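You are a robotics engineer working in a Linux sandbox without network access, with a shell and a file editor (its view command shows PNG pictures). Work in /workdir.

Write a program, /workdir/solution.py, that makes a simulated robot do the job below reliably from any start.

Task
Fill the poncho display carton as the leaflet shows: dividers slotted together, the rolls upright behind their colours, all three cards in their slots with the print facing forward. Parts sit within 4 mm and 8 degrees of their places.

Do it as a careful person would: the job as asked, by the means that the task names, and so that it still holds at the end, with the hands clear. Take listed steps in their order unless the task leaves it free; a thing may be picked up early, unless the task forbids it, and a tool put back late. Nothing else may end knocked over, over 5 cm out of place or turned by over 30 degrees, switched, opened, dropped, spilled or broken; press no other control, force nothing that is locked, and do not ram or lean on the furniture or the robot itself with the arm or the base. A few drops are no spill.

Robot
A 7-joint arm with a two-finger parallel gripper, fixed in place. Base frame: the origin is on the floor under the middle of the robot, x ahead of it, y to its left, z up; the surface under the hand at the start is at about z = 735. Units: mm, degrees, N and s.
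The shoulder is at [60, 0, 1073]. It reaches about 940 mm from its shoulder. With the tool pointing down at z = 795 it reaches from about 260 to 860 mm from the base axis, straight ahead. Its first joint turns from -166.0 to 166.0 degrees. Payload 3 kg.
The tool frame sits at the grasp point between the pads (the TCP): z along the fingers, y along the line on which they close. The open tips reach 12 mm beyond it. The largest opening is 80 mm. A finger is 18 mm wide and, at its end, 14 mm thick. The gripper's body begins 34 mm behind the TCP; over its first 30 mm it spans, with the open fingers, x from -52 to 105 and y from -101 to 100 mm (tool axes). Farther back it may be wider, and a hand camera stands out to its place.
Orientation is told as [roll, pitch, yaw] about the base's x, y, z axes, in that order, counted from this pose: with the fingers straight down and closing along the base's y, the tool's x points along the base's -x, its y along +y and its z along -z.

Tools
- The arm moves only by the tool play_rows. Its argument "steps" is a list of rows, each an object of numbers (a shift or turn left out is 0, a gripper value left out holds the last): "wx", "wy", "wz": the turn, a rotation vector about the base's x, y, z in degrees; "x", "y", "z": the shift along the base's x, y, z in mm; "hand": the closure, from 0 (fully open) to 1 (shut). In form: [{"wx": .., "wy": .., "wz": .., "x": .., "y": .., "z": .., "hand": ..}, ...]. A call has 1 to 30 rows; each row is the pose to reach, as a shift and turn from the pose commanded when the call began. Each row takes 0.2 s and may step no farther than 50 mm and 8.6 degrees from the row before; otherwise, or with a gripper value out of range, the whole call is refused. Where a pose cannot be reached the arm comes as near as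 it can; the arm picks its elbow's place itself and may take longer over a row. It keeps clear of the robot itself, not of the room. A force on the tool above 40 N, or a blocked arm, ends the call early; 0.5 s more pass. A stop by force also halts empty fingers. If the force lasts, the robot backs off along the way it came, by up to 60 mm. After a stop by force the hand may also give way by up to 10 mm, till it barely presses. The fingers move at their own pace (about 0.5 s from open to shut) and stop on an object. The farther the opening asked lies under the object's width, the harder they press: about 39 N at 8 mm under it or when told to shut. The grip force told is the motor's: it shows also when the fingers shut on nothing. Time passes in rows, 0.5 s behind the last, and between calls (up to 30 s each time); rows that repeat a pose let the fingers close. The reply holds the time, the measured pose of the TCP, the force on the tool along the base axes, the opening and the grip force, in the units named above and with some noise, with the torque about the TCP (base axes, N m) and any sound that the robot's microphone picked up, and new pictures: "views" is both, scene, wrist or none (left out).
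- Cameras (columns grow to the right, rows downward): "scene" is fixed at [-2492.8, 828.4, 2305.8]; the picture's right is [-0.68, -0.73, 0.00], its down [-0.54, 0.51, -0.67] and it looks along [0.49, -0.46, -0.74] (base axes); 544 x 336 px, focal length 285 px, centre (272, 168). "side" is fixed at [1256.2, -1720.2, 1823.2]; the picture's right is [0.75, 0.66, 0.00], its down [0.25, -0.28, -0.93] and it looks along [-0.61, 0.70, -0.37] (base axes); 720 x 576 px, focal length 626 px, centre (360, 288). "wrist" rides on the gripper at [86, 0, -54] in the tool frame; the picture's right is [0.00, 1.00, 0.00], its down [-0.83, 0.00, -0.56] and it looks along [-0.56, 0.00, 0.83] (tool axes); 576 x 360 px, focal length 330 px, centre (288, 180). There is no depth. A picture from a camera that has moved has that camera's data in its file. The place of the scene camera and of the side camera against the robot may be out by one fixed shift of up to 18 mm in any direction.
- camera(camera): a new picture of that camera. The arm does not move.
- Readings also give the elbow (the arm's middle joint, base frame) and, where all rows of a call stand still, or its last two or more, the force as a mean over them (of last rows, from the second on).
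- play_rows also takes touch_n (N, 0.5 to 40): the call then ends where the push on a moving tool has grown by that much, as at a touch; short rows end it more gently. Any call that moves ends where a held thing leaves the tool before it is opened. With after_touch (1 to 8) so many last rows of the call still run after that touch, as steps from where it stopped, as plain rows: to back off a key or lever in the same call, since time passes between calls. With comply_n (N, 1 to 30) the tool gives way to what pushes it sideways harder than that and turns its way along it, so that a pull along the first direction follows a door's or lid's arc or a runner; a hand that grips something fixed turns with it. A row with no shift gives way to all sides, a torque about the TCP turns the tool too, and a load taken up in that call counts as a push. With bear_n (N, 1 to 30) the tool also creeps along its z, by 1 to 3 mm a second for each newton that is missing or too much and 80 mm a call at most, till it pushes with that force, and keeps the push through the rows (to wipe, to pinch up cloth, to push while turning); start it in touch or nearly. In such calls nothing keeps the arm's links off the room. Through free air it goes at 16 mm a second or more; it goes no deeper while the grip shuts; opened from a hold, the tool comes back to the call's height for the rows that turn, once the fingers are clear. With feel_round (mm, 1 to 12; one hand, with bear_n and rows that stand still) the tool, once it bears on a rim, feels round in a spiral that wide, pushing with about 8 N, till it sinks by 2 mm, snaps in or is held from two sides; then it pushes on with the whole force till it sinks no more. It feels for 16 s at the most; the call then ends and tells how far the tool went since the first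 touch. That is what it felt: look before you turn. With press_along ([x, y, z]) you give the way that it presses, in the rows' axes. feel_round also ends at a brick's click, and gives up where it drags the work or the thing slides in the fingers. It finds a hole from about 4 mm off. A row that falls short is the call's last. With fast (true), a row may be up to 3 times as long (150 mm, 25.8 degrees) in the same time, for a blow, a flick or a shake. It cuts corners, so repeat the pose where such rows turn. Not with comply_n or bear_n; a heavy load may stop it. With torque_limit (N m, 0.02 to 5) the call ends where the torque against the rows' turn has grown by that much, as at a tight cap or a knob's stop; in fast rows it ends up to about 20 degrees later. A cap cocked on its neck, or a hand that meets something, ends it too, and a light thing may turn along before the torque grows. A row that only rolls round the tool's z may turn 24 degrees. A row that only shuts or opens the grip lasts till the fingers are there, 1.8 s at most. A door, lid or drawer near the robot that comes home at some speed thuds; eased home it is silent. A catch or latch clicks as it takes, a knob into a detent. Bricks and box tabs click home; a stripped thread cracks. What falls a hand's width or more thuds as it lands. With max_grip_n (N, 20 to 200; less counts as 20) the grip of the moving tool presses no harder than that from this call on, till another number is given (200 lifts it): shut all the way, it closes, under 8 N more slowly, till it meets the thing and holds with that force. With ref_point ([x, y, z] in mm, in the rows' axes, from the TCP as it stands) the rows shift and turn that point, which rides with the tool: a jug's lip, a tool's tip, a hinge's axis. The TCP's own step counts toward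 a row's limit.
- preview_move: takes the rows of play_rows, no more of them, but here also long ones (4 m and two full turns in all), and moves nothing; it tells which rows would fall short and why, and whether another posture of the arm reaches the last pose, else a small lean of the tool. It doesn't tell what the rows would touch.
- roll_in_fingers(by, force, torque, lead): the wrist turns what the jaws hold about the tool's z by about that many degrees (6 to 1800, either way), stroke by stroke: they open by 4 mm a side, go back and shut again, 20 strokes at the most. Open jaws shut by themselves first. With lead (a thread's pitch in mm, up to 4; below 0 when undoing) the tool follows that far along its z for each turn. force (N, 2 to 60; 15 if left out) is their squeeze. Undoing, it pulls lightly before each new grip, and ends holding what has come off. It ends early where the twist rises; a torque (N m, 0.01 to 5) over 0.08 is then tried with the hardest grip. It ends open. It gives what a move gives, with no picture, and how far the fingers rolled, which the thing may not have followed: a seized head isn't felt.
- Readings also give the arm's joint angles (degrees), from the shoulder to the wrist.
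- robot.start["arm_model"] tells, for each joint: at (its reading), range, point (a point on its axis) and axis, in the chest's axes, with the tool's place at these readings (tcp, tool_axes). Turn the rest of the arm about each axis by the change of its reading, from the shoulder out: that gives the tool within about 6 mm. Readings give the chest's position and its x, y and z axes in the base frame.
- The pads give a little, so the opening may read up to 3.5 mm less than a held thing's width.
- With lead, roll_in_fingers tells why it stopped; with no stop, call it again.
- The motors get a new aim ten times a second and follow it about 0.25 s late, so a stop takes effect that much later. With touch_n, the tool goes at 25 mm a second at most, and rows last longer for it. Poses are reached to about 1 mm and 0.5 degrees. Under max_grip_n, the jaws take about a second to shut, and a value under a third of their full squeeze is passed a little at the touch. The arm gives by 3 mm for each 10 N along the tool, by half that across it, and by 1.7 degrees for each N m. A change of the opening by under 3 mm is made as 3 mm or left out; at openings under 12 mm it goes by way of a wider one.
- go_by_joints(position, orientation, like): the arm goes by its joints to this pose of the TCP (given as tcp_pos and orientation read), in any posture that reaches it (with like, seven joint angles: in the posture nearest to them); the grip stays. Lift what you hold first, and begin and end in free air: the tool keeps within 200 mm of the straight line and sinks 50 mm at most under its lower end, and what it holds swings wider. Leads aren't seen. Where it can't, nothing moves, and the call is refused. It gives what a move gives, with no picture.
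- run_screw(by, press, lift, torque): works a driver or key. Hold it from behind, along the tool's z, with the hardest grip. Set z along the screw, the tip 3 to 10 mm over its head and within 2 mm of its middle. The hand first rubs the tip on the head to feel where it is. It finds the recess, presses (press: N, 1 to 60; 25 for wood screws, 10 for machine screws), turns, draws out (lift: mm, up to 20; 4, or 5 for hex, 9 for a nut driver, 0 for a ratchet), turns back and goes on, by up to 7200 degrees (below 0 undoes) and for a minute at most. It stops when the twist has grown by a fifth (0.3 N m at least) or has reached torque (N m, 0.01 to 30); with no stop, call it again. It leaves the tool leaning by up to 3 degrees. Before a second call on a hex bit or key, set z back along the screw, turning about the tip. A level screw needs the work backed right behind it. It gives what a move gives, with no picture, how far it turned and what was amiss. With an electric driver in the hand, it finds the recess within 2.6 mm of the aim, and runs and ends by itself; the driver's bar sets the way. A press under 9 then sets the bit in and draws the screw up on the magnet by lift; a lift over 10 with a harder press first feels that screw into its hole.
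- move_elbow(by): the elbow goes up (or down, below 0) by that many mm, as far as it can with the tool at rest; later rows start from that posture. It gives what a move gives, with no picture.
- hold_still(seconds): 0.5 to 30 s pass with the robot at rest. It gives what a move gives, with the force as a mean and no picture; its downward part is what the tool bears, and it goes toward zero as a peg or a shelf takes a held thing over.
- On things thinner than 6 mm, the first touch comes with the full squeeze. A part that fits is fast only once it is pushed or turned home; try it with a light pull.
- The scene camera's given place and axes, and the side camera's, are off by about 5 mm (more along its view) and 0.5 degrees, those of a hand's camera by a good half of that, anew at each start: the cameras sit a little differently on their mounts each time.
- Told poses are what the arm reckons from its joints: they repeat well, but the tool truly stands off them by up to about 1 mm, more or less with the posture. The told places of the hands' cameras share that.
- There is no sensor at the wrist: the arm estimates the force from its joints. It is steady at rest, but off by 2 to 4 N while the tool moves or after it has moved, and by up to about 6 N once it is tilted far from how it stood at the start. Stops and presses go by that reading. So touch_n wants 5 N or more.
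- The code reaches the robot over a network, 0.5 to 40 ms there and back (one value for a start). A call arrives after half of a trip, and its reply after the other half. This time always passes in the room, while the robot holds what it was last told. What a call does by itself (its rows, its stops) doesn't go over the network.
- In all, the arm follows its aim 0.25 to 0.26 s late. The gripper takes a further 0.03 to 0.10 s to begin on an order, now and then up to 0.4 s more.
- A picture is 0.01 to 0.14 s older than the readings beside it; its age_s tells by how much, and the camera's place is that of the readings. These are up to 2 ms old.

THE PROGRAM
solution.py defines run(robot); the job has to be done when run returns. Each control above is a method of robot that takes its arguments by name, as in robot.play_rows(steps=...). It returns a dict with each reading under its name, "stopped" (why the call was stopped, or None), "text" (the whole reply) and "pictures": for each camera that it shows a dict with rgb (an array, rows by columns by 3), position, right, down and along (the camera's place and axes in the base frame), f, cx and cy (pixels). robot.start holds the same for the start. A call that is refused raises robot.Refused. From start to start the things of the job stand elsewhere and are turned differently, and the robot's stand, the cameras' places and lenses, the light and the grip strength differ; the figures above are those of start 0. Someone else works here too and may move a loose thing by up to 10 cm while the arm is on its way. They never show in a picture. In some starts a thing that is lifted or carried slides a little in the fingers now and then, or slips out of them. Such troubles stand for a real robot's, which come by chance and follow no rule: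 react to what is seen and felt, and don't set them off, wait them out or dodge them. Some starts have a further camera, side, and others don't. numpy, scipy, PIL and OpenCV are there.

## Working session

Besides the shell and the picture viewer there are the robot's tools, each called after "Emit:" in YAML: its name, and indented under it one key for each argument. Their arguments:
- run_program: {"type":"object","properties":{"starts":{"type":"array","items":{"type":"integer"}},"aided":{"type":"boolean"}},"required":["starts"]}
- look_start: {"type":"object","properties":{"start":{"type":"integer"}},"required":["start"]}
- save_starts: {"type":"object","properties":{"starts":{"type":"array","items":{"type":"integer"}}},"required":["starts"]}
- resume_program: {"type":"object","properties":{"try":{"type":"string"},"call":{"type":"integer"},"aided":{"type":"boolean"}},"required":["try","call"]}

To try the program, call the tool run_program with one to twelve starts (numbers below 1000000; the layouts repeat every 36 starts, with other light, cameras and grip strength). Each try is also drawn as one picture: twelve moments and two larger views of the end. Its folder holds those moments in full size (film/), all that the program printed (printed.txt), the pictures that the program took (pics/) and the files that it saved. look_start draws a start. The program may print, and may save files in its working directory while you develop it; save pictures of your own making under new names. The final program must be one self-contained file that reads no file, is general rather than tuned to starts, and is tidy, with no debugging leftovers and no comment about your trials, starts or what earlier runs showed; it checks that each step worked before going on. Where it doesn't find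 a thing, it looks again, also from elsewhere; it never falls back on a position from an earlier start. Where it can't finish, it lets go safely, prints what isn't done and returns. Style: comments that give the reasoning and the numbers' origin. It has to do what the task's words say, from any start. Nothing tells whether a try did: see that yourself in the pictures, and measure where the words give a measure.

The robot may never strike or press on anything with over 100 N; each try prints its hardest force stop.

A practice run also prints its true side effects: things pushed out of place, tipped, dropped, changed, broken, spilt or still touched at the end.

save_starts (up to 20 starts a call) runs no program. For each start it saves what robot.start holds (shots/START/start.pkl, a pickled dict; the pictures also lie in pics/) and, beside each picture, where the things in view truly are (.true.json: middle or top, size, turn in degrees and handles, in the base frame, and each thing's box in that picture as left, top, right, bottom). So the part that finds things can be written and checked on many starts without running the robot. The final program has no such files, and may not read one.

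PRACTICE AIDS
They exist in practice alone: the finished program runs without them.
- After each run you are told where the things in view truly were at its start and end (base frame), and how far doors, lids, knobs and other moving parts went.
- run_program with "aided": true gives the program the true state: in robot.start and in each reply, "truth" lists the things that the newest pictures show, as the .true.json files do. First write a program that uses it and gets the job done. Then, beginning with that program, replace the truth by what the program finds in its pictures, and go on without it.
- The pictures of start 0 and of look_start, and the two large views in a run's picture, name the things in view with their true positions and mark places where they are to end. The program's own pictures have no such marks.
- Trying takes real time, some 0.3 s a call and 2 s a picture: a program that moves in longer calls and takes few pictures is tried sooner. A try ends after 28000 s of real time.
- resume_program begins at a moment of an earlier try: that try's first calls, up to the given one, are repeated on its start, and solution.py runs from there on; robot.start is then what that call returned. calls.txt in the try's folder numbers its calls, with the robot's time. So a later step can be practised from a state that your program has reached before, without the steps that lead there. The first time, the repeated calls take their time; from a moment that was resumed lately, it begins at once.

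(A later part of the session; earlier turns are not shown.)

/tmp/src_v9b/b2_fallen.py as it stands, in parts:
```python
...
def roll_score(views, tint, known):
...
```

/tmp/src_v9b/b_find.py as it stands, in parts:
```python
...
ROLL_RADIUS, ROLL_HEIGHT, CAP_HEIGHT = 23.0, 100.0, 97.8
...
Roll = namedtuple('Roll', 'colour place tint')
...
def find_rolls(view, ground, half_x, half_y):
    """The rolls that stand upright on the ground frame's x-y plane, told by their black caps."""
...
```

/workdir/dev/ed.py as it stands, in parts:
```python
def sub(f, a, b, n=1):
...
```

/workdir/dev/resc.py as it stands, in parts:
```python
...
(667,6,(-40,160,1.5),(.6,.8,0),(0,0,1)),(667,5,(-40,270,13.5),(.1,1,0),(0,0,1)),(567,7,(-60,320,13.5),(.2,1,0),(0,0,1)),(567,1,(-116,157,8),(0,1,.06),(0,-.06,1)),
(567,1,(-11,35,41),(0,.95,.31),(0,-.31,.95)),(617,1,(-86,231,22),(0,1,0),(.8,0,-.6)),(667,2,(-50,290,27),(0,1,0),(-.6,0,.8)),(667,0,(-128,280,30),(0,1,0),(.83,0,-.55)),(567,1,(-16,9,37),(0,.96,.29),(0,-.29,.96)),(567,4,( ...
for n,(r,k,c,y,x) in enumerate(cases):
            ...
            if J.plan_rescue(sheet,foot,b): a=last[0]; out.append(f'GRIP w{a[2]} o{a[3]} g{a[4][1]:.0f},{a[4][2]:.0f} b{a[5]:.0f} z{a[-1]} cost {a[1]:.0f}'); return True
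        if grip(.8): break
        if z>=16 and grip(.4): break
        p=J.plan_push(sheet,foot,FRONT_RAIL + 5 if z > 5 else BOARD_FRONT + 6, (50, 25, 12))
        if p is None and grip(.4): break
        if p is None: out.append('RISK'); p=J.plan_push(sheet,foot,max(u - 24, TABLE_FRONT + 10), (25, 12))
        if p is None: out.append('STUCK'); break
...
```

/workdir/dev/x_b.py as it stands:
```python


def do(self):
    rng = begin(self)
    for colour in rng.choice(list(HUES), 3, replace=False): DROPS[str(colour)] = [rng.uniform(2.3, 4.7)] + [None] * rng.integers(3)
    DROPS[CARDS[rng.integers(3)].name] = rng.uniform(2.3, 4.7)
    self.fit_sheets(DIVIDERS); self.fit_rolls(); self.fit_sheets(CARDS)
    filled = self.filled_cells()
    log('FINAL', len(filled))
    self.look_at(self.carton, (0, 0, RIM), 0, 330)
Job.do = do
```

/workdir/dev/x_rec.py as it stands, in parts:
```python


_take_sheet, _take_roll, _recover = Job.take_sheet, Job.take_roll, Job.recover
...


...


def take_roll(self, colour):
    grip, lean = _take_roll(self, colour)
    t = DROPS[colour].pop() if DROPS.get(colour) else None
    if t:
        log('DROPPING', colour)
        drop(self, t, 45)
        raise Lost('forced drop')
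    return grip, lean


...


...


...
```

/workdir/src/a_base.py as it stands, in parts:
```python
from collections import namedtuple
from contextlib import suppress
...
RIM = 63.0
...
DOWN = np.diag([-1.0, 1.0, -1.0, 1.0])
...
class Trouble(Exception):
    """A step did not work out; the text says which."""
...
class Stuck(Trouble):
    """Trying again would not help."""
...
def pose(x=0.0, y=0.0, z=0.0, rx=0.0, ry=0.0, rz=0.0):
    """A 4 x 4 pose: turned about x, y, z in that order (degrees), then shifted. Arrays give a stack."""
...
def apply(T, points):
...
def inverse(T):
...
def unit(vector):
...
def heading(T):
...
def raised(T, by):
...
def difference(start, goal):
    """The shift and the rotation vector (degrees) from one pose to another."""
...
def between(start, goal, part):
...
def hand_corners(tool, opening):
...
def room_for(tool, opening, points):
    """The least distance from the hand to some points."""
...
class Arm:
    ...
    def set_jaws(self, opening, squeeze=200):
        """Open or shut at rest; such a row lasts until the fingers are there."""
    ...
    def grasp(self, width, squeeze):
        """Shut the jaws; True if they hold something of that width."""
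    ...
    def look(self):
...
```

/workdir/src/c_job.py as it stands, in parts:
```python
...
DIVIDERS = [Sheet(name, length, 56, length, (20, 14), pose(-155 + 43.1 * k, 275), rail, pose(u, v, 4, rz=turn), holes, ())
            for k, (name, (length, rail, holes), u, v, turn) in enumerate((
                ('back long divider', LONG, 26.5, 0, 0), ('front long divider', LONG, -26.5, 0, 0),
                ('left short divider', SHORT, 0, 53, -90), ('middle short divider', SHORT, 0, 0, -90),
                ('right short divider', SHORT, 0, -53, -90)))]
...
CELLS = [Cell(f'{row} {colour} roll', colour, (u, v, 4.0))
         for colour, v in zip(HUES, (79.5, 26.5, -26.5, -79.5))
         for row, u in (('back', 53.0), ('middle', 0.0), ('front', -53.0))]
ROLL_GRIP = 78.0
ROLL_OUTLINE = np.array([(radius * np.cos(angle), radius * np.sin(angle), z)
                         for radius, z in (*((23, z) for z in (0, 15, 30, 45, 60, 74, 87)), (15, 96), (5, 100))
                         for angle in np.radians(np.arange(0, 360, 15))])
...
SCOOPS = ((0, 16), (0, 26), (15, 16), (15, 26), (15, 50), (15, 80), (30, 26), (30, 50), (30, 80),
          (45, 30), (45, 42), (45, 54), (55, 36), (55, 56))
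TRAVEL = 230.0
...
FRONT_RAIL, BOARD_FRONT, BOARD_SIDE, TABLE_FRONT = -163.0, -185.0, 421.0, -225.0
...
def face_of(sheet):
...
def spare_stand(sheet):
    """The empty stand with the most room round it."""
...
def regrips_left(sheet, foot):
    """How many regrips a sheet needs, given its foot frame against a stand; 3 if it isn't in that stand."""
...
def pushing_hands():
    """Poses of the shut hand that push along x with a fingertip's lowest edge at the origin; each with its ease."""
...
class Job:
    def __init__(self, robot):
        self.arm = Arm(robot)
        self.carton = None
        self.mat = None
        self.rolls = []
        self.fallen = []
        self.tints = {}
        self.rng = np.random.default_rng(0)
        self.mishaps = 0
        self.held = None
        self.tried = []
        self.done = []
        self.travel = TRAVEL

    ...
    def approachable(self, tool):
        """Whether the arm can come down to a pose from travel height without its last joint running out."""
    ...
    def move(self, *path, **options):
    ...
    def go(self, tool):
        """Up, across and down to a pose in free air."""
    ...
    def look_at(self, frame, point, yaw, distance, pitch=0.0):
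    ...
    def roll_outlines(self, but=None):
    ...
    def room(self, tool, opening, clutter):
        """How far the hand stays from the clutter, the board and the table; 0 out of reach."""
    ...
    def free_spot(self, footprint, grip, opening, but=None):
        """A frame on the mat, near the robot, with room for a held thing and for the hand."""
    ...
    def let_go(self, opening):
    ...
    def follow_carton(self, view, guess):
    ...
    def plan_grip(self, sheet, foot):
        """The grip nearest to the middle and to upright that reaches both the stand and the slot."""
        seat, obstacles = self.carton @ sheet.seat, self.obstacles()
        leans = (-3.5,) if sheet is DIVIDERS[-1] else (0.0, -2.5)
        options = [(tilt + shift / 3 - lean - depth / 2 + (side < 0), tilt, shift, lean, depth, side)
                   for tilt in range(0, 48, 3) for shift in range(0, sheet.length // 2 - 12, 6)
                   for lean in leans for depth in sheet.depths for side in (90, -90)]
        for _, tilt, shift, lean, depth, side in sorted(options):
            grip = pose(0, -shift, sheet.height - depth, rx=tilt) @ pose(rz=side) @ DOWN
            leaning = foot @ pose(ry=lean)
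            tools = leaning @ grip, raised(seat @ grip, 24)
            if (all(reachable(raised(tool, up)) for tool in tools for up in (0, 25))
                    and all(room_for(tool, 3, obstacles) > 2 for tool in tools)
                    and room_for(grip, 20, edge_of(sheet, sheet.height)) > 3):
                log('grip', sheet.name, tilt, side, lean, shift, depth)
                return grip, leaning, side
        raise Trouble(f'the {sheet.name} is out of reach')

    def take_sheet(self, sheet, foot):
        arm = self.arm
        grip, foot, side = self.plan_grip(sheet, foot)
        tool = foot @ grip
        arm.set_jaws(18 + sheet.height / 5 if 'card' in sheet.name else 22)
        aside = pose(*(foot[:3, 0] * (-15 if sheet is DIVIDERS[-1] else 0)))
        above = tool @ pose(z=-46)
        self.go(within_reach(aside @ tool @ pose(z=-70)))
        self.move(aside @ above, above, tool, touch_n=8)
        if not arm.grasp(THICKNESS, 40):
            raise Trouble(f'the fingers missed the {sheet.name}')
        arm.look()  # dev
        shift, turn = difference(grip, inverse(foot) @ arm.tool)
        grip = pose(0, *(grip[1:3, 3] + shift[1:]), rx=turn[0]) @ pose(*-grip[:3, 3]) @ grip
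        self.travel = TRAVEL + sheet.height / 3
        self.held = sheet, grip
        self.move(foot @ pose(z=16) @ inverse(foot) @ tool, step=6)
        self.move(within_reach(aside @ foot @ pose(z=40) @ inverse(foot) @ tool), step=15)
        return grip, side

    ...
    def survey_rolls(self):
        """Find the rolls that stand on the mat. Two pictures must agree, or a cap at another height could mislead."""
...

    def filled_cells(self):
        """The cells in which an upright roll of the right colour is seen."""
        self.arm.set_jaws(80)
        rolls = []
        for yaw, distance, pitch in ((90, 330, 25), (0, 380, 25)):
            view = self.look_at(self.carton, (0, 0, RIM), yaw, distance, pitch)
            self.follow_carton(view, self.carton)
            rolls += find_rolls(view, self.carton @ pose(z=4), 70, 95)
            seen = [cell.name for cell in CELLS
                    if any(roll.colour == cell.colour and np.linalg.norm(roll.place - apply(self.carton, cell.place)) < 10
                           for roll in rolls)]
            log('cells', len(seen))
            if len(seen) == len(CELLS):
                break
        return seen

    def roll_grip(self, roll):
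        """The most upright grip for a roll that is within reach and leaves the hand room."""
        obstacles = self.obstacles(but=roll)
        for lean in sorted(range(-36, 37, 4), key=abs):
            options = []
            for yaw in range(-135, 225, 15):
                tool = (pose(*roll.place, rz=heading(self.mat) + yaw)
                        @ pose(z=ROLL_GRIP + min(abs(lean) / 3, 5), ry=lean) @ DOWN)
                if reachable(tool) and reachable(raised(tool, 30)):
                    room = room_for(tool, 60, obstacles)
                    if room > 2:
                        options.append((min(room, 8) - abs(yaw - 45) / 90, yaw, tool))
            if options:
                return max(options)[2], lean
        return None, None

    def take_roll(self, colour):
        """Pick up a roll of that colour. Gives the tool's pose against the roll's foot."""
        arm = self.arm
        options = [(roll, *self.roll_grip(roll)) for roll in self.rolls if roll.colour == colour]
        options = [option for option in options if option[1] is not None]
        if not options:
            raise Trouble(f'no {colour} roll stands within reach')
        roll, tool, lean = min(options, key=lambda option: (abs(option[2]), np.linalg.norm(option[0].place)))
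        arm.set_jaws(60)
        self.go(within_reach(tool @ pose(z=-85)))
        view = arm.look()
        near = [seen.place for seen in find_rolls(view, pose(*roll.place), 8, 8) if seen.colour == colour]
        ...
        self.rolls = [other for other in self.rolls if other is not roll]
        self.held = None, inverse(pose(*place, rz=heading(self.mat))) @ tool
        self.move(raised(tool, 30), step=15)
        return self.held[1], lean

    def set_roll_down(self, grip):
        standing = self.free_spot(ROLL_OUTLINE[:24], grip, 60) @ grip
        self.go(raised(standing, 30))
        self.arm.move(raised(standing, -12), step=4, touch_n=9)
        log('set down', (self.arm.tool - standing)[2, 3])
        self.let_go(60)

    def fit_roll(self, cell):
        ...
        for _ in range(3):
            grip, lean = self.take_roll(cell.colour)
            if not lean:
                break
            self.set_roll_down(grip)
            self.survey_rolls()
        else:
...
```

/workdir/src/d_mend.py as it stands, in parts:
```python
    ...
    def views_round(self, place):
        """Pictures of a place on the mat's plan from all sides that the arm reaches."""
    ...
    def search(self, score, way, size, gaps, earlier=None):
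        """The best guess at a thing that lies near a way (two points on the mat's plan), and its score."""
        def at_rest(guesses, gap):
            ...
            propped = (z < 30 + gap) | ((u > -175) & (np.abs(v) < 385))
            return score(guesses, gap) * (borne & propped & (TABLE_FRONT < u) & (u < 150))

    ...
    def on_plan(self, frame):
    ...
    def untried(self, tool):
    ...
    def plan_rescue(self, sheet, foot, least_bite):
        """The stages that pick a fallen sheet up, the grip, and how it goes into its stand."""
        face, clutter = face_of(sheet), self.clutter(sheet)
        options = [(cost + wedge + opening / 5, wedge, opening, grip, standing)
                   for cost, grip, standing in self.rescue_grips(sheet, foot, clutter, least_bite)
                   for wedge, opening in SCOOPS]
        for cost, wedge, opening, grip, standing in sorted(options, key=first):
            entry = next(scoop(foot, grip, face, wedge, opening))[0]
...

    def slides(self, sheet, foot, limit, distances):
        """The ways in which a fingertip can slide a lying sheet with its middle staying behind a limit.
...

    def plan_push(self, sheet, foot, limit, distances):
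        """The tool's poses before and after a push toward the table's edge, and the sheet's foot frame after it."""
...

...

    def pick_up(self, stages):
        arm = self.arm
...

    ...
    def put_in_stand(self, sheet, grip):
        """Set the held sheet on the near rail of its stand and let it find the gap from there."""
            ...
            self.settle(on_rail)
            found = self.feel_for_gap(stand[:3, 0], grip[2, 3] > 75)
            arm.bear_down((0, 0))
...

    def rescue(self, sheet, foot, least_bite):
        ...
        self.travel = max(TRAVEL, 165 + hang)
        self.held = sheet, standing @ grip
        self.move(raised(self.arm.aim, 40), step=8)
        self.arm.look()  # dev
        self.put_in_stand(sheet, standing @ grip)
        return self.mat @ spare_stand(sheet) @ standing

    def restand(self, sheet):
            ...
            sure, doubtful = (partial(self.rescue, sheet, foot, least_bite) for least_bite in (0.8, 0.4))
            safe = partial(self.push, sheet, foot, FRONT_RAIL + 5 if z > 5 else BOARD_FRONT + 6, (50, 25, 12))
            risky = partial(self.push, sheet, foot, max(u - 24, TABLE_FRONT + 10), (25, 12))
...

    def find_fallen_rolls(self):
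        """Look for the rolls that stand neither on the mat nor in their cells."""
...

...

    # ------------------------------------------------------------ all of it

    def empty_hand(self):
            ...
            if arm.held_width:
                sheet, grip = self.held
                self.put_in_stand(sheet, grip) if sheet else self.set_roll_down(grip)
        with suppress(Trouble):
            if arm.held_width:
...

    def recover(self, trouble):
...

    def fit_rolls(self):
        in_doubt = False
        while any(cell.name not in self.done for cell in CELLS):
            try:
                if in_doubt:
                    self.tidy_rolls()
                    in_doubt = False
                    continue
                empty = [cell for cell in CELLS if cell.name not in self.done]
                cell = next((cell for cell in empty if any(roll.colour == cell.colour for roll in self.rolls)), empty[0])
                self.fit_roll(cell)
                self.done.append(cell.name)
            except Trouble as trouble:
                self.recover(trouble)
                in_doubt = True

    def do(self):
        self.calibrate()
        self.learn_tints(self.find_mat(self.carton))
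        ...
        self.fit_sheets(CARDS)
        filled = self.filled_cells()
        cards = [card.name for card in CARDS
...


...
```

View /tmp/m.png

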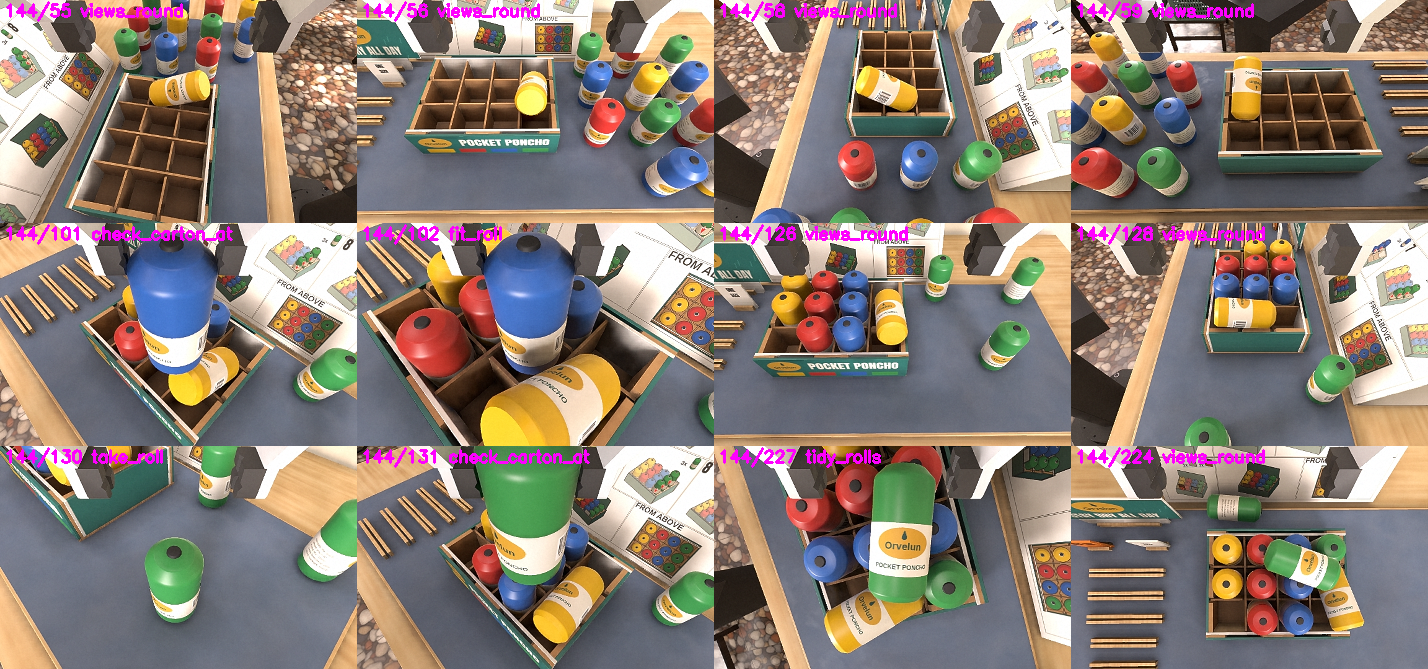

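```bash
cd /workdir; cp -r src /tmp/src_v10; cat > /tmp/e.py <<'E'
exec(open('dev/ed.py').read())
# what is held is put back by a stored call
sub(C,"self.held = None\n","self.put_back = None\n")
sub(C,"        self.held = sheet, grip\n        self.move(foot @ pose(z=16)","        self.put_back = partial(self.put_in_stand, sheet, grip)\n        self.move(foot @ pose(z=16)")
sub(C,"        self.held = sheet, grip\n        return grip","        self.put_back = partial(self.put_in_stand, sheet, grip)\n        return grip")
sub(C,"""        self.held = None, inverse(pose(*place, rz=heading(self.mat))) @ tool
        self.move(raised(tool, 30), step=15)
        return self.held[1], lean

    def set_roll_down(self, grip):
        standing = self.free_spot(ROLL_OUTLINE[:24], grip, 60) @ grip
        self.go(raised(standing, 30))
        self.arm.move(raised(standing, -12), step=4, touch_n=9)
        log('set down', (self.arm.tool - standing)[2, 3])
        self.let_go(60)
""","""        self.put_back = partial(self.set_roll_down, inverse(pose(*place, rz=heading(self.mat))) @ tool)
        self.move(raised(tool, 30), step=15)
        return lean

    def set_roll_down(self, grip, rest=np.eye(4)):
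        \"\"\"Put the held roll on a free spot of the mat; `rest` is its foot frame against that spot.\"\"\"
        resting = self.free_spot(apply(rest, ROLL_OUTLINE), rest @ grip, 60) @ rest @ grip
        self.go(raised(resting, 35))
        self.arm.move(raised(resting, -12), step=4, touch_n=9)
        log('set down', (self.arm.tool - resting)[2, 3])
        self.let_go(60)
""")
sub(C,"""            grip, lean = self.take_roll(cell.colour)
            if not lean:
                break
            self.set_roll_down(grip)
""","""            if not self.take_roll(cell.colour):
                break
            self.put_back()
""")
sub(C,'"""Pick up a roll of that colour. Gives the tool\'s pose against the roll\'s foot."""','"""Pick up a roll of that colour; gives how far the hand had to lean for it."""')
between(C,'    def filled_cells','    def roll_grip','''    def rolls_in_carton(self):
        """The rolls that are seen upright in cells, by the cells' names."""
        self.arm.set_jaws(80)
        seen = {}
        for yaw, distance, pitch in ((90, 330, 25), (0, 380, 25)):
            view = self.look_at(self.carton, (0, 0, RIM), yaw, distance, pitch)
            self.follow_carton(view, self.carton)
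            seen.update({cell.name: roll for roll in find_rolls(view, self.carton @ pose(z=4), 70, 95) for cell in CELLS
                         if np.linalg.norm(roll.place - apply(self.carton, cell.place)) < 10})
            log('cells', len(seen))
            if len(seen) == len(CELLS):
                break
        return seen

''')
sub(D,"self.held = sheet, standing @ grip\n","self.put_back = partial(self.put_in_stand, sheet, standing @ grip)\n")
sub(D,"        self.put_in_stand(sheet, standing @ grip)\n        return","        self.put_back()\n        return")
sub(D,"""                sheet, grip = self.held
                self.put_in_stand(sheet, grip) if sheet else self.set_roll_down(grip)
""","""                self.put_back()
""")
sub(D,"grip[2, 3] > 75","grip[2, 3] > 50")
sub(D,"(TABLE_FRONT < u) & (u < 150))","(TABLE_FRONT < u) & (u < 175))")
sub(D,"""                   for wedge, opening in SCOOPS]
""","""                   for wedge, opening in SCOOPS if not (wedge and in_stand)]
""")
sub(D,"""        face, clutter = face_of(sheet), self.clutter(sheet)
        options = [(cost + wedge""","""        face, clutter = face_of(sheet), self.clutter(sheet)
        in_stand = regrips_left(sheet, inverse(self.mat @ spare_stand(sheet)) @ foot) < 3
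        options = [(cost + wedge""")
# pushes serve sheets and rolls
between(D,'    def plan_push','    def pick_up','''    def plan_push(self, slides, surface, clutter):
        """The tool's poses before and after the best of some slides, and the thing's foot frame after it."""
        options = [(gain * ease, start @ hand, end @ hand, after) for (gain, start, end, after), (ease, hand)
                   in product(slides, pushing_hands())]
        for gain, start, end, after in sorted(options, key=first, reverse=True):
            path = start, end, between(start, end, 0.5)
            lowest = None
            for up in np.arange(0.0, -7.1, -0.5):
                if not all(self.room(raised(tool, up), 0, clutter) > 0.3 for tool in path):
                    break
                lowest = up
            if (lowest is not None and room_for(raised(start, lowest), 0, surface) > 3 and self.approachable(start)
                    and self.untried(raised(start, lowest))):
                log('PUSH', gain, lowest, *(inverse(self.mat) @ start)[:3, [3, 2, 1]].T, (end - start)[:3, 3] @ self.mat[:3, :3],
                    self.on_plan(after), after[:3, 1] @ self.mat[:3, :3])
                return raised(start, lowest), raised(end, lowest), after
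        return None

    def push(self, slides, surface, clutter):
        """Push a lying thing a short way; gives the foot frame where it is then expected, or None if it can't."""
        arm, plan = self.arm, self.plan_push(slides, surface, clutter)
        if plan is None:
            return None
        start, end, after = plan
        self.tried.append(start)
        arm.set_jaws(0, 20)
        self.go(raised(start, 25))
        self.move(raised(start, 6), step=8, touch_n=10)
        touched = not arm.move(raised(start, -3), step=1.5, touch_n=6)
        up = max((arm.tool - start)[2, 3] + 1.0, -1.0) if touched else 0.0
        log('PUSHING', touched, (arm.tool - start)[2, 3])
        self.move(raised(start, up))
        if not arm.move(raised(end, up), step=4, touch_n=7):
            arm.move(raised(arm.aim, 1.5), raised(end, up + 1.5), step=4, touch_n=6)
        log('PUSHED', (arm.tool - end)[:3, 3] @ self.mat[:3, :3])
        arm.look()  # dev
        self.move(pose(*(-4 * unit((end - start)[:3, 3]))) @ arm.aim, raised(arm.aim, 40), step=12)
        return after

    def push_sheet(self, sheet, foot, limit, distances):
        return self.push(self.slides(sheet, foot, limit, distances), apply(foot, face_of(sheet)), self.clutter(sheet))

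''')
sub(D,"partial(self.push, sheet","partial(self.push_sheet, sheet",2)
between(D,'    def find_fallen_rolls','    # ------------------------------------------------------------ all of it','''    def find_fallen_roll(self, colour, views):
        """The foot frame of a roll that is not accounted for, sought round the rolls' place and then farther off."""
        for way, places in ((((-40, -400), (-40, 120)), [(-40, -280), (-40, -40)]),
                            (((-40, -480), (-40, 400)), [(-40, 200), (-80, -420)])):
            guess = None
            for _ in range(2):
                for place in places if guess is None else [tuple(self.on_plan(guess))]:
                    views[place] = views.get(place) or self.views_round(place)
                score = roll_score(sum(views.values(), []), self.tints[colour], self.roll_outlines())
                guess, clarity = self.search(score, way, (ROLL_HEIGHT, 2 * ROLL_RADIUS), (9, 7, 5, 4, 3, 2.2), guess)
            if clarity > 0.2:
                return guess @ pose(rx=-90) @ pose(z=-ROLL_HEIGHT / 2)
        return None

    def take_stock(self):
        """Find out which rolls are in their cells, which stand on the mat and which have fallen."""
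        in_cells, views = self.rolls_in_carton(), {}
        self.done += [name for name, roll in in_cells.items() if roll.colour in name and name not in self.done]
        self.survey_rolls()
        strays = [roll for name, roll in in_cells.items() if roll.colour not in name]
        self.fallen = [pose(*roll.place) for roll in strays]
        missing = (Counter(cell.colour for cell in CELLS if cell.name not in self.done)
                   - Counter(roll.colour for roll in self.rolls + strays))
        for colour in missing.elements():
            foot = self.find_fallen_roll(colour, views)
            if foot is not None:
                self.fallen.append(foot)
        self.fallen.sort(key=lambda foot: -apply(foot, (0, 0, ROLL_HEIGHT / 2))[2])

    def plan_raising(self, foot):
        """The tool's pose for taking a fallen roll, its opening, the grip and how to put the roll down.

        One that can't be stood up at once is laid on the mat first, unless it lies there already.
        """
        clutter = self.clutter(foot)
        on_mat = apply(inverse(self.mat) @ foot, (0, 0, ROLL_HEIGHT / 2))[2] < ROLL_RADIUS + 5
        ways = [(lean, False) for lean in (0, 20, 35, 45, 55, 65, 75, 90)]
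        ways += [(lean, True) for lean in (90, 70, 110, 50, 130, 145) if not on_mat]
        for (lean, lying), opening, height, way in product(ways, (62, 54), (ROLL_GRIP, 62, 48, 85, 30, 14), (-1, 1)):
            grip = pose(z=height, ry=way * lean) @ DOWN
            rest = pose(z=ROLL_RADIUS, ry=-90 * way) @ pose(z=-ROLL_HEIGHT / 2) if lying else np.eye(4)
            tools = [tool for tool in foot @ pose(rz=np.arange(0, 360, 10)) @ grip
                     if abs(tool[2, 1]) < 0.4 and tool[2, 2] < -0.5 and self.approachable(tool)]
            rooms = [self.room(tool, opening, clutter) for tool in tools]
            options = [(min(room, 10) - 10 * abs(tool[2, 1]), tool) for room, tool in zip(rooms, tools) if room > 2]
            if (options and room_for(grip, 50, ROLL_OUTLINE) > 1
                    and apply(rest, hand_corners(grip, 60))[:, 2].min() > 7):
                with suppress(Trouble):
                    self.free_spot(apply(rest, ROLL_OUTLINE), rest @ grip, 60, foot)
                    tool = max(options, key=first)[1]
                    log('RAISE', lean, height, lying, opening, tool[:3, 2] @ self.mat[:3, :3])
                    return tool, opening, grip, rest
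        return None

    def raise_roll(self, foot):
        """Pick a fallen roll up and put it on the mat; False if it is hemmed in."""
        arm, plan = self.arm, self.plan_raising(foot)
        if plan is None:
            return False
        tool, opening, grip, rest = plan
        arm.set_jaws(opening)
        self.go(raised(tool, 60))
        arm.look()  # dev
        arm.move(tool, step=6, touch_n=8)
        log('REACHED', difference(tool, arm.tool)[0])
        if not arm.grasp(2 * ROLL_RADIUS, 25):
            raise Trouble('the fingers missed a fallen roll')
        self.fallen = [other for other in self.fallen if other is not foot]
        self.travel, self.put_back = TRAVEL + 30, partial(self.set_roll_down, grip, rest)
        self.move(raised(arm.aim, 60), step=15)
        self.put_back()
        return True

    def nudges(self, foot):
        """The ways to push a lying roll into the open, lengthwise or across, in the form that `slides` gives."""
        clutter, outline = self.clutter(foot), apply(foot, ROLL_OUTLINE)
        low, tall = (cKDTree(clutter[clutter[:, 2] > self.mat[2, 3] + height, :2]) for height in (5, 40))
        middle = apply(foot, (0, 0, ROLL_HEIGHT / 2))
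        for turn, distance in product((0, 90, 180, 270), (25, 50, 80, 120)):
            along = pose(*middle, rz=heading(foot @ pose(ry=-90)) + turn)
            shift = distance * along[:3, 0]
            u, v, _ = apply(inverse(self.mat), middle + shift)
            gain = min(tall.query((middle + shift)[:2])[0], 110) - tall.query(middle[:2])[0] - distance / 5
            free = min(low.query((outline + part * shift)[:, :2])[0].min() for part in (0.5, 0.75, 1.0))
            if gain > 5 and free > 2 and u > BOARD_FRONT + 35 and abs(v) < BOARD_SIDE - 60:
                for back, up in ((23, 0), (17, 20)) if turn % 180 else ((50, 0),):
                    yield gain, along @ pose(-back - 5, 0, up), along @ pose(distance - back, 0, up), pose(*shift) @ foot

    def nudge_roll(self, foot):
        return self.push(self.nudges(foot), apply(foot, ROLL_OUTLINE), self.clutter(foot)) is not None

    def ready_cells(self):
        """The empty cells that no fallen roll covers and for which a roll stands on the mat."""
        def covered(cell):
            return any(np.linalg.norm((apply(foot, ROLL_OUTLINE) - apply(self.carton, cell.place))[:, :2], axis=1).min() < 32
                       for foot in self.fallen)

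        return [cell for cell in CELLS if cell.name not in self.done and not covered(cell)
                and any(roll.colour == cell.colour for roll in self.rolls)]

    def tidy_rolls(self):
        """Stand the fallen rolls up. One that is hemmed in waits until the others are out of its way."""
        for _ in range(10):
            self.travel = TRAVEL + 30
            self.take_stock()
            if not (any(map(self.raise_roll, self.fallen)) or not self.ready_cells() and any(map(self.nudge_roll, self.fallen))):
                return

''')
between(D,'    def fit_rolls','    def do(self)','''    def fit_rolls(self):
        in_doubt = False
        while any(cell.name not in self.done for cell in CELLS):
            try:
                if in_doubt or not self.ready_cells():
                    self.tidy_rolls()
                    in_doubt = False
                    if not self.ready_cells() and any(cell.name not in self.done for cell in CELLS):
                        raise Stuck('a roll has fallen where it cannot be found or taken')
                else:
                    cell = self.ready_cells()[0]
                    self.fit_roll(cell)
                    self.done.append(cell.name)
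            except Trouble as trouble:
                self.recover(trouble)
                in_doubt = True

''')
sub(D,"filled = self.filled_cells()","filled = self.rolls_in_carton()")
sub(A,"from collections import namedtuple","from collections import Counter, namedtuple")
sub('dev/x_b.py',"filled_cells","rolls_in_carton")
sub('dev/x_rec.py',"grip, lean = _take_roll(self, colour)","lean = _take_roll(self, colour)")
sub('dev/x_rec.py',"    return grip, lean","    return lean")
s=open('dev/resc.py').read()
s=s.replace("J.plan_push(sheet,foot,FRONT_RAIL + 5 if z > 5 else BOARD_FRONT + 6, (50, 25, 12))","pp(FRONT_RAIL + 5 if z > 5 else BOARD_FRONT + 6, (50, 25, 12))").replace("J.plan_push(sheet,foot,max(","pp(max(")
s=s.replace("        if grip(.8): break","        def pp(*a): return J.plan_push(J.slides(sheet,foot,*a),apply(foot,face_of(sheet)),J.clutter(sheet))\n        if grip(.8): break")
s=s.replace("(567,2,(-182,179,1.5),(.7,-.7,0),(0,0,1))]","(567,2,(-182,179,1.5),(.7,-.7,0),(0,0,1)),(667,7,(-1,164,1),(0,-1,0),(0,0,1)),(667,6,(150,165,20),(.1,1,-.2),(-.8,0,.6))]")
open('dev/resc.py','w').write(s)
E
python3 /tmp/e.py; cat > dev/rollp.py <<'E'
import sys,time; sys.path.insert(0,'dev')
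from lib import *
exec(''.join(open('src/'+f).read() for f in ('a_base.py','b_find.py','b2_fallen.py','c_job.py','d_mend.py')))
last=[None]
def log(*a): last[0]=a
cases=[(615,11,(13,-156,23),(1,0,0)),(615,11,(13,-139,23),(1,0,0)),(715,11,(13,-139,23),(-1,0,0)),(642,0,(-19,-76,81),(.85,-.1,-.5)),(642,9,(-18,-89,81),(1,.1,-.2)),(642,10,(135,68,23),(-.1,-1,0)),(667,3,(-53,-80,54),(0,0,1)),(667,10,(0,-27,54),(0,0,1)),(667,5,(0,-27,54),(0,0,-1)),
(567,11,(-115,0,23),(0,1,0)),(715,11,(-115,0,23),(0,1,0)),(567,11,(-140,-250,23),(1,0,0)),(567,11,(-140,-250,23),(-1,0,0)),(715,11,(100,-350,23),(-1,0,0)),(715,11,(100,-350,23),(1,0,0)),(715,11,(100,-350,23),(0,-1,0)),(715,11,(0,-170,23),(0,1,0)),(615,11,(0,-170,23),(0,-1,0)),(615,11,(-202,-200,12),(0,-1,0)),(615,11,(140,-250,23),(0,-1,0))]
for n,(r,k,c,z) in enumerate(cases):
    if len(sys.argv)>1 and str(n) not in sys.argv: continue
    M=pose(rz=45)@pose(r,0,746)
    J=Job.__new__(Job); J.mat=J.carton=M; J.travel=260; J.tried=[]; J.done=[o.name for o in DIVIDERS+[q for q in CELLS if np.hypot(q.place[0]-c[0],q.place[1]-c[1])>5][:k]]
    J.rolls=[Roll('red',apply(M,(-143+82*i,v,0)),0) for i in range(4) for v in (-190,-272,-354)][k+1:]
    z=unit(z); x=unit(np.cross(z,(.01,.02,1))); T=pose(*c); T[:3,:3]=np.c_[x,np.cross(z,x),z]; foot=M@T@pose(z=-50)
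    out=[]; t=time.time()
    for step in range(4):
        J.fallen=[foot]; out.append(apply(inverse(M)@foot,(0,0,50)).round())
        if J.plan_raising(foot): out+=last[0]; break
        p=J.plan_push(J.nudges(foot),apply(foot,ROLL_OUTLINE),J.clutter(foot))
        if p is None: out.append('STUCK'); break
        out.append('>%.0f,%.0f z%.0f>'%(*last[0][6][:2],last[0][3][2])); foot=p[2]
    print(n,r,z,*out,round(time.time()-t),flush=True)
E
(timeout 500 python3 dev/resc.py 24 25 2>&1 | cut -c1-250) & timeout 500 python3 dev/rollp.py; wait
```

```text
0 615 [1. 0. 0.] [  13. -156.   23.] >-0,-85 z57> [  13. -236.   23.] RAISE 55 78.0 False 62 [-0.57 -0.02 -0.82] 1
1 615 [1. 0. 0.] [  13. -139.   23.] STUCK 1
2 715 [-1.  0.  0.] [  13. -139.   23.] STUCK 1
3 642 [ 0.86 -0.1  -0.5 ] [-19. -76.  81.] STUCK 12
4 642 [ 0.98  0.1  -0.2 ] [-18. -89.  81.] >12,-124 z114> [  -6. -208.   81.] RAISE 90 78.0 False 62 [-0.15 -0.38 -0.91] 2
5 642 [-0.1 -1.   0. ] [135.  68.  23.] STUCK 0
6 667 [0. 0. 1.] [-53. -80.  54.] RAISE 0 78.0 False 62 [ 0.  0. -1.] 0
7 667 [0. 0. 1.] [  0. -27.  54.] RAISE 0 85 False 62 [ 0.  0. -1.] 0
8 667 [ 0.  0. -1.] [  0. -27.  54.] STUCK 1
9 567 [0. 1. 0.] [-115.    0.   23.] STUCK 1
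10 715 [0. 1. 0.] [-115.   -0.   23.] STUCK 1
11 567 [1. 0. 0.] [-140. -250.   23.] RAISE 45 78.0 False 62 [-0.71 -0.01 -0.71] 0
12 567 [-1.  0.  0.] [-140. -250.   23.] RAISE 65 78.0 False 62 [ 0.42 -0.02 -0.91] 0
13 715 [-1.  0.  0.] [ 100. -350.   23.] RAISE 65 78.0 False 62 [ 0.42 -0.02 -0.91] 0
14 715 [1. 0. 0.] [ 100. -350.   23.] STUCK 1
24 667 NEW card (-1,164,0°) >-55,0> (-48,157,12°) >-57,0> (-93,149,29°) >-55,-15> (-142,137,26°) >-28,48> (-171,170,47°) >-12,12> (-176,179,42°) RISK >-22,-22> (-196,166,35°) GRIP w55 o56 g-18,5 b81 z[ 0.56 -0.1  -0.82] cost 48 18
25 667 ONE SIZE card (150,165,3°) GRIP w55 o36 g28,8 b47 z[ 0.51 -0.52 -0.68] cost 38 4
15 715 [ 0. -1.  0.] [ 100. -350.   23.] STUCK 1
16 715 [0. 1. 0.] [  -0. -170.   23.] STUCK 1
17 615 [ 0. -1.  0.] [   0. -170.   23.] RAISE 45 78.0 False 62 [-0.01  0.71 -0.71] 0
18 615 [ 0. -1.  0.] [-202. -200.   12.] RAISE 45 78.0 False 62 [ 0.12  0.71 -0.7 ] 0
19 615 [ 0. -1.  0.] [ 140. -250.   23.] RAISE 65 78.0 False 62 [-0.01  0.42 -0.91] 0
```

```bash
cd /workdir; wc -l src/*.py; ls; ls dev; cat dev/build.sh
```

```text
  404 src/a_base.py
  146 src/b2_fallen.py
  100 src/b_find.py
  549 src/c_job.py
  442 src/d_mend.py
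   41 src/z_dev.py
 1682 total
__pycache__
cases
dev
pics
runs
shots
solution.py
src
start0
base.py
bench.py
build.sh
cal.py
cal0.py
calx.py
ed.py
edge.py
fall.py
fall2.py
fall3.py
fallr.py
feas.py
hdr.py
hue.py
inhand.py
kin.py
layouts.py
lib.py
m.py
mkcases.py
mont.py
moved.py
ortho.py
plan.py
rec.py
resc.py
rollp.py
sheets.py
sum.py
tr.py
x_a.py
x_b.py
x_drop.py
x_exp2.py
x_exp3.py
x_exp4.py
x_reach.py
x_rec.py
x_ref.py
x_res.py
x_st.py
#!/bin/bash
cd /workdir; cat src/a_base.py src/b_find.py src/b2_fallen.py src/c_job.py src/d_mend.py $@ src/z_dev.py > solution.py; python3 -m py_compile solution.py
```

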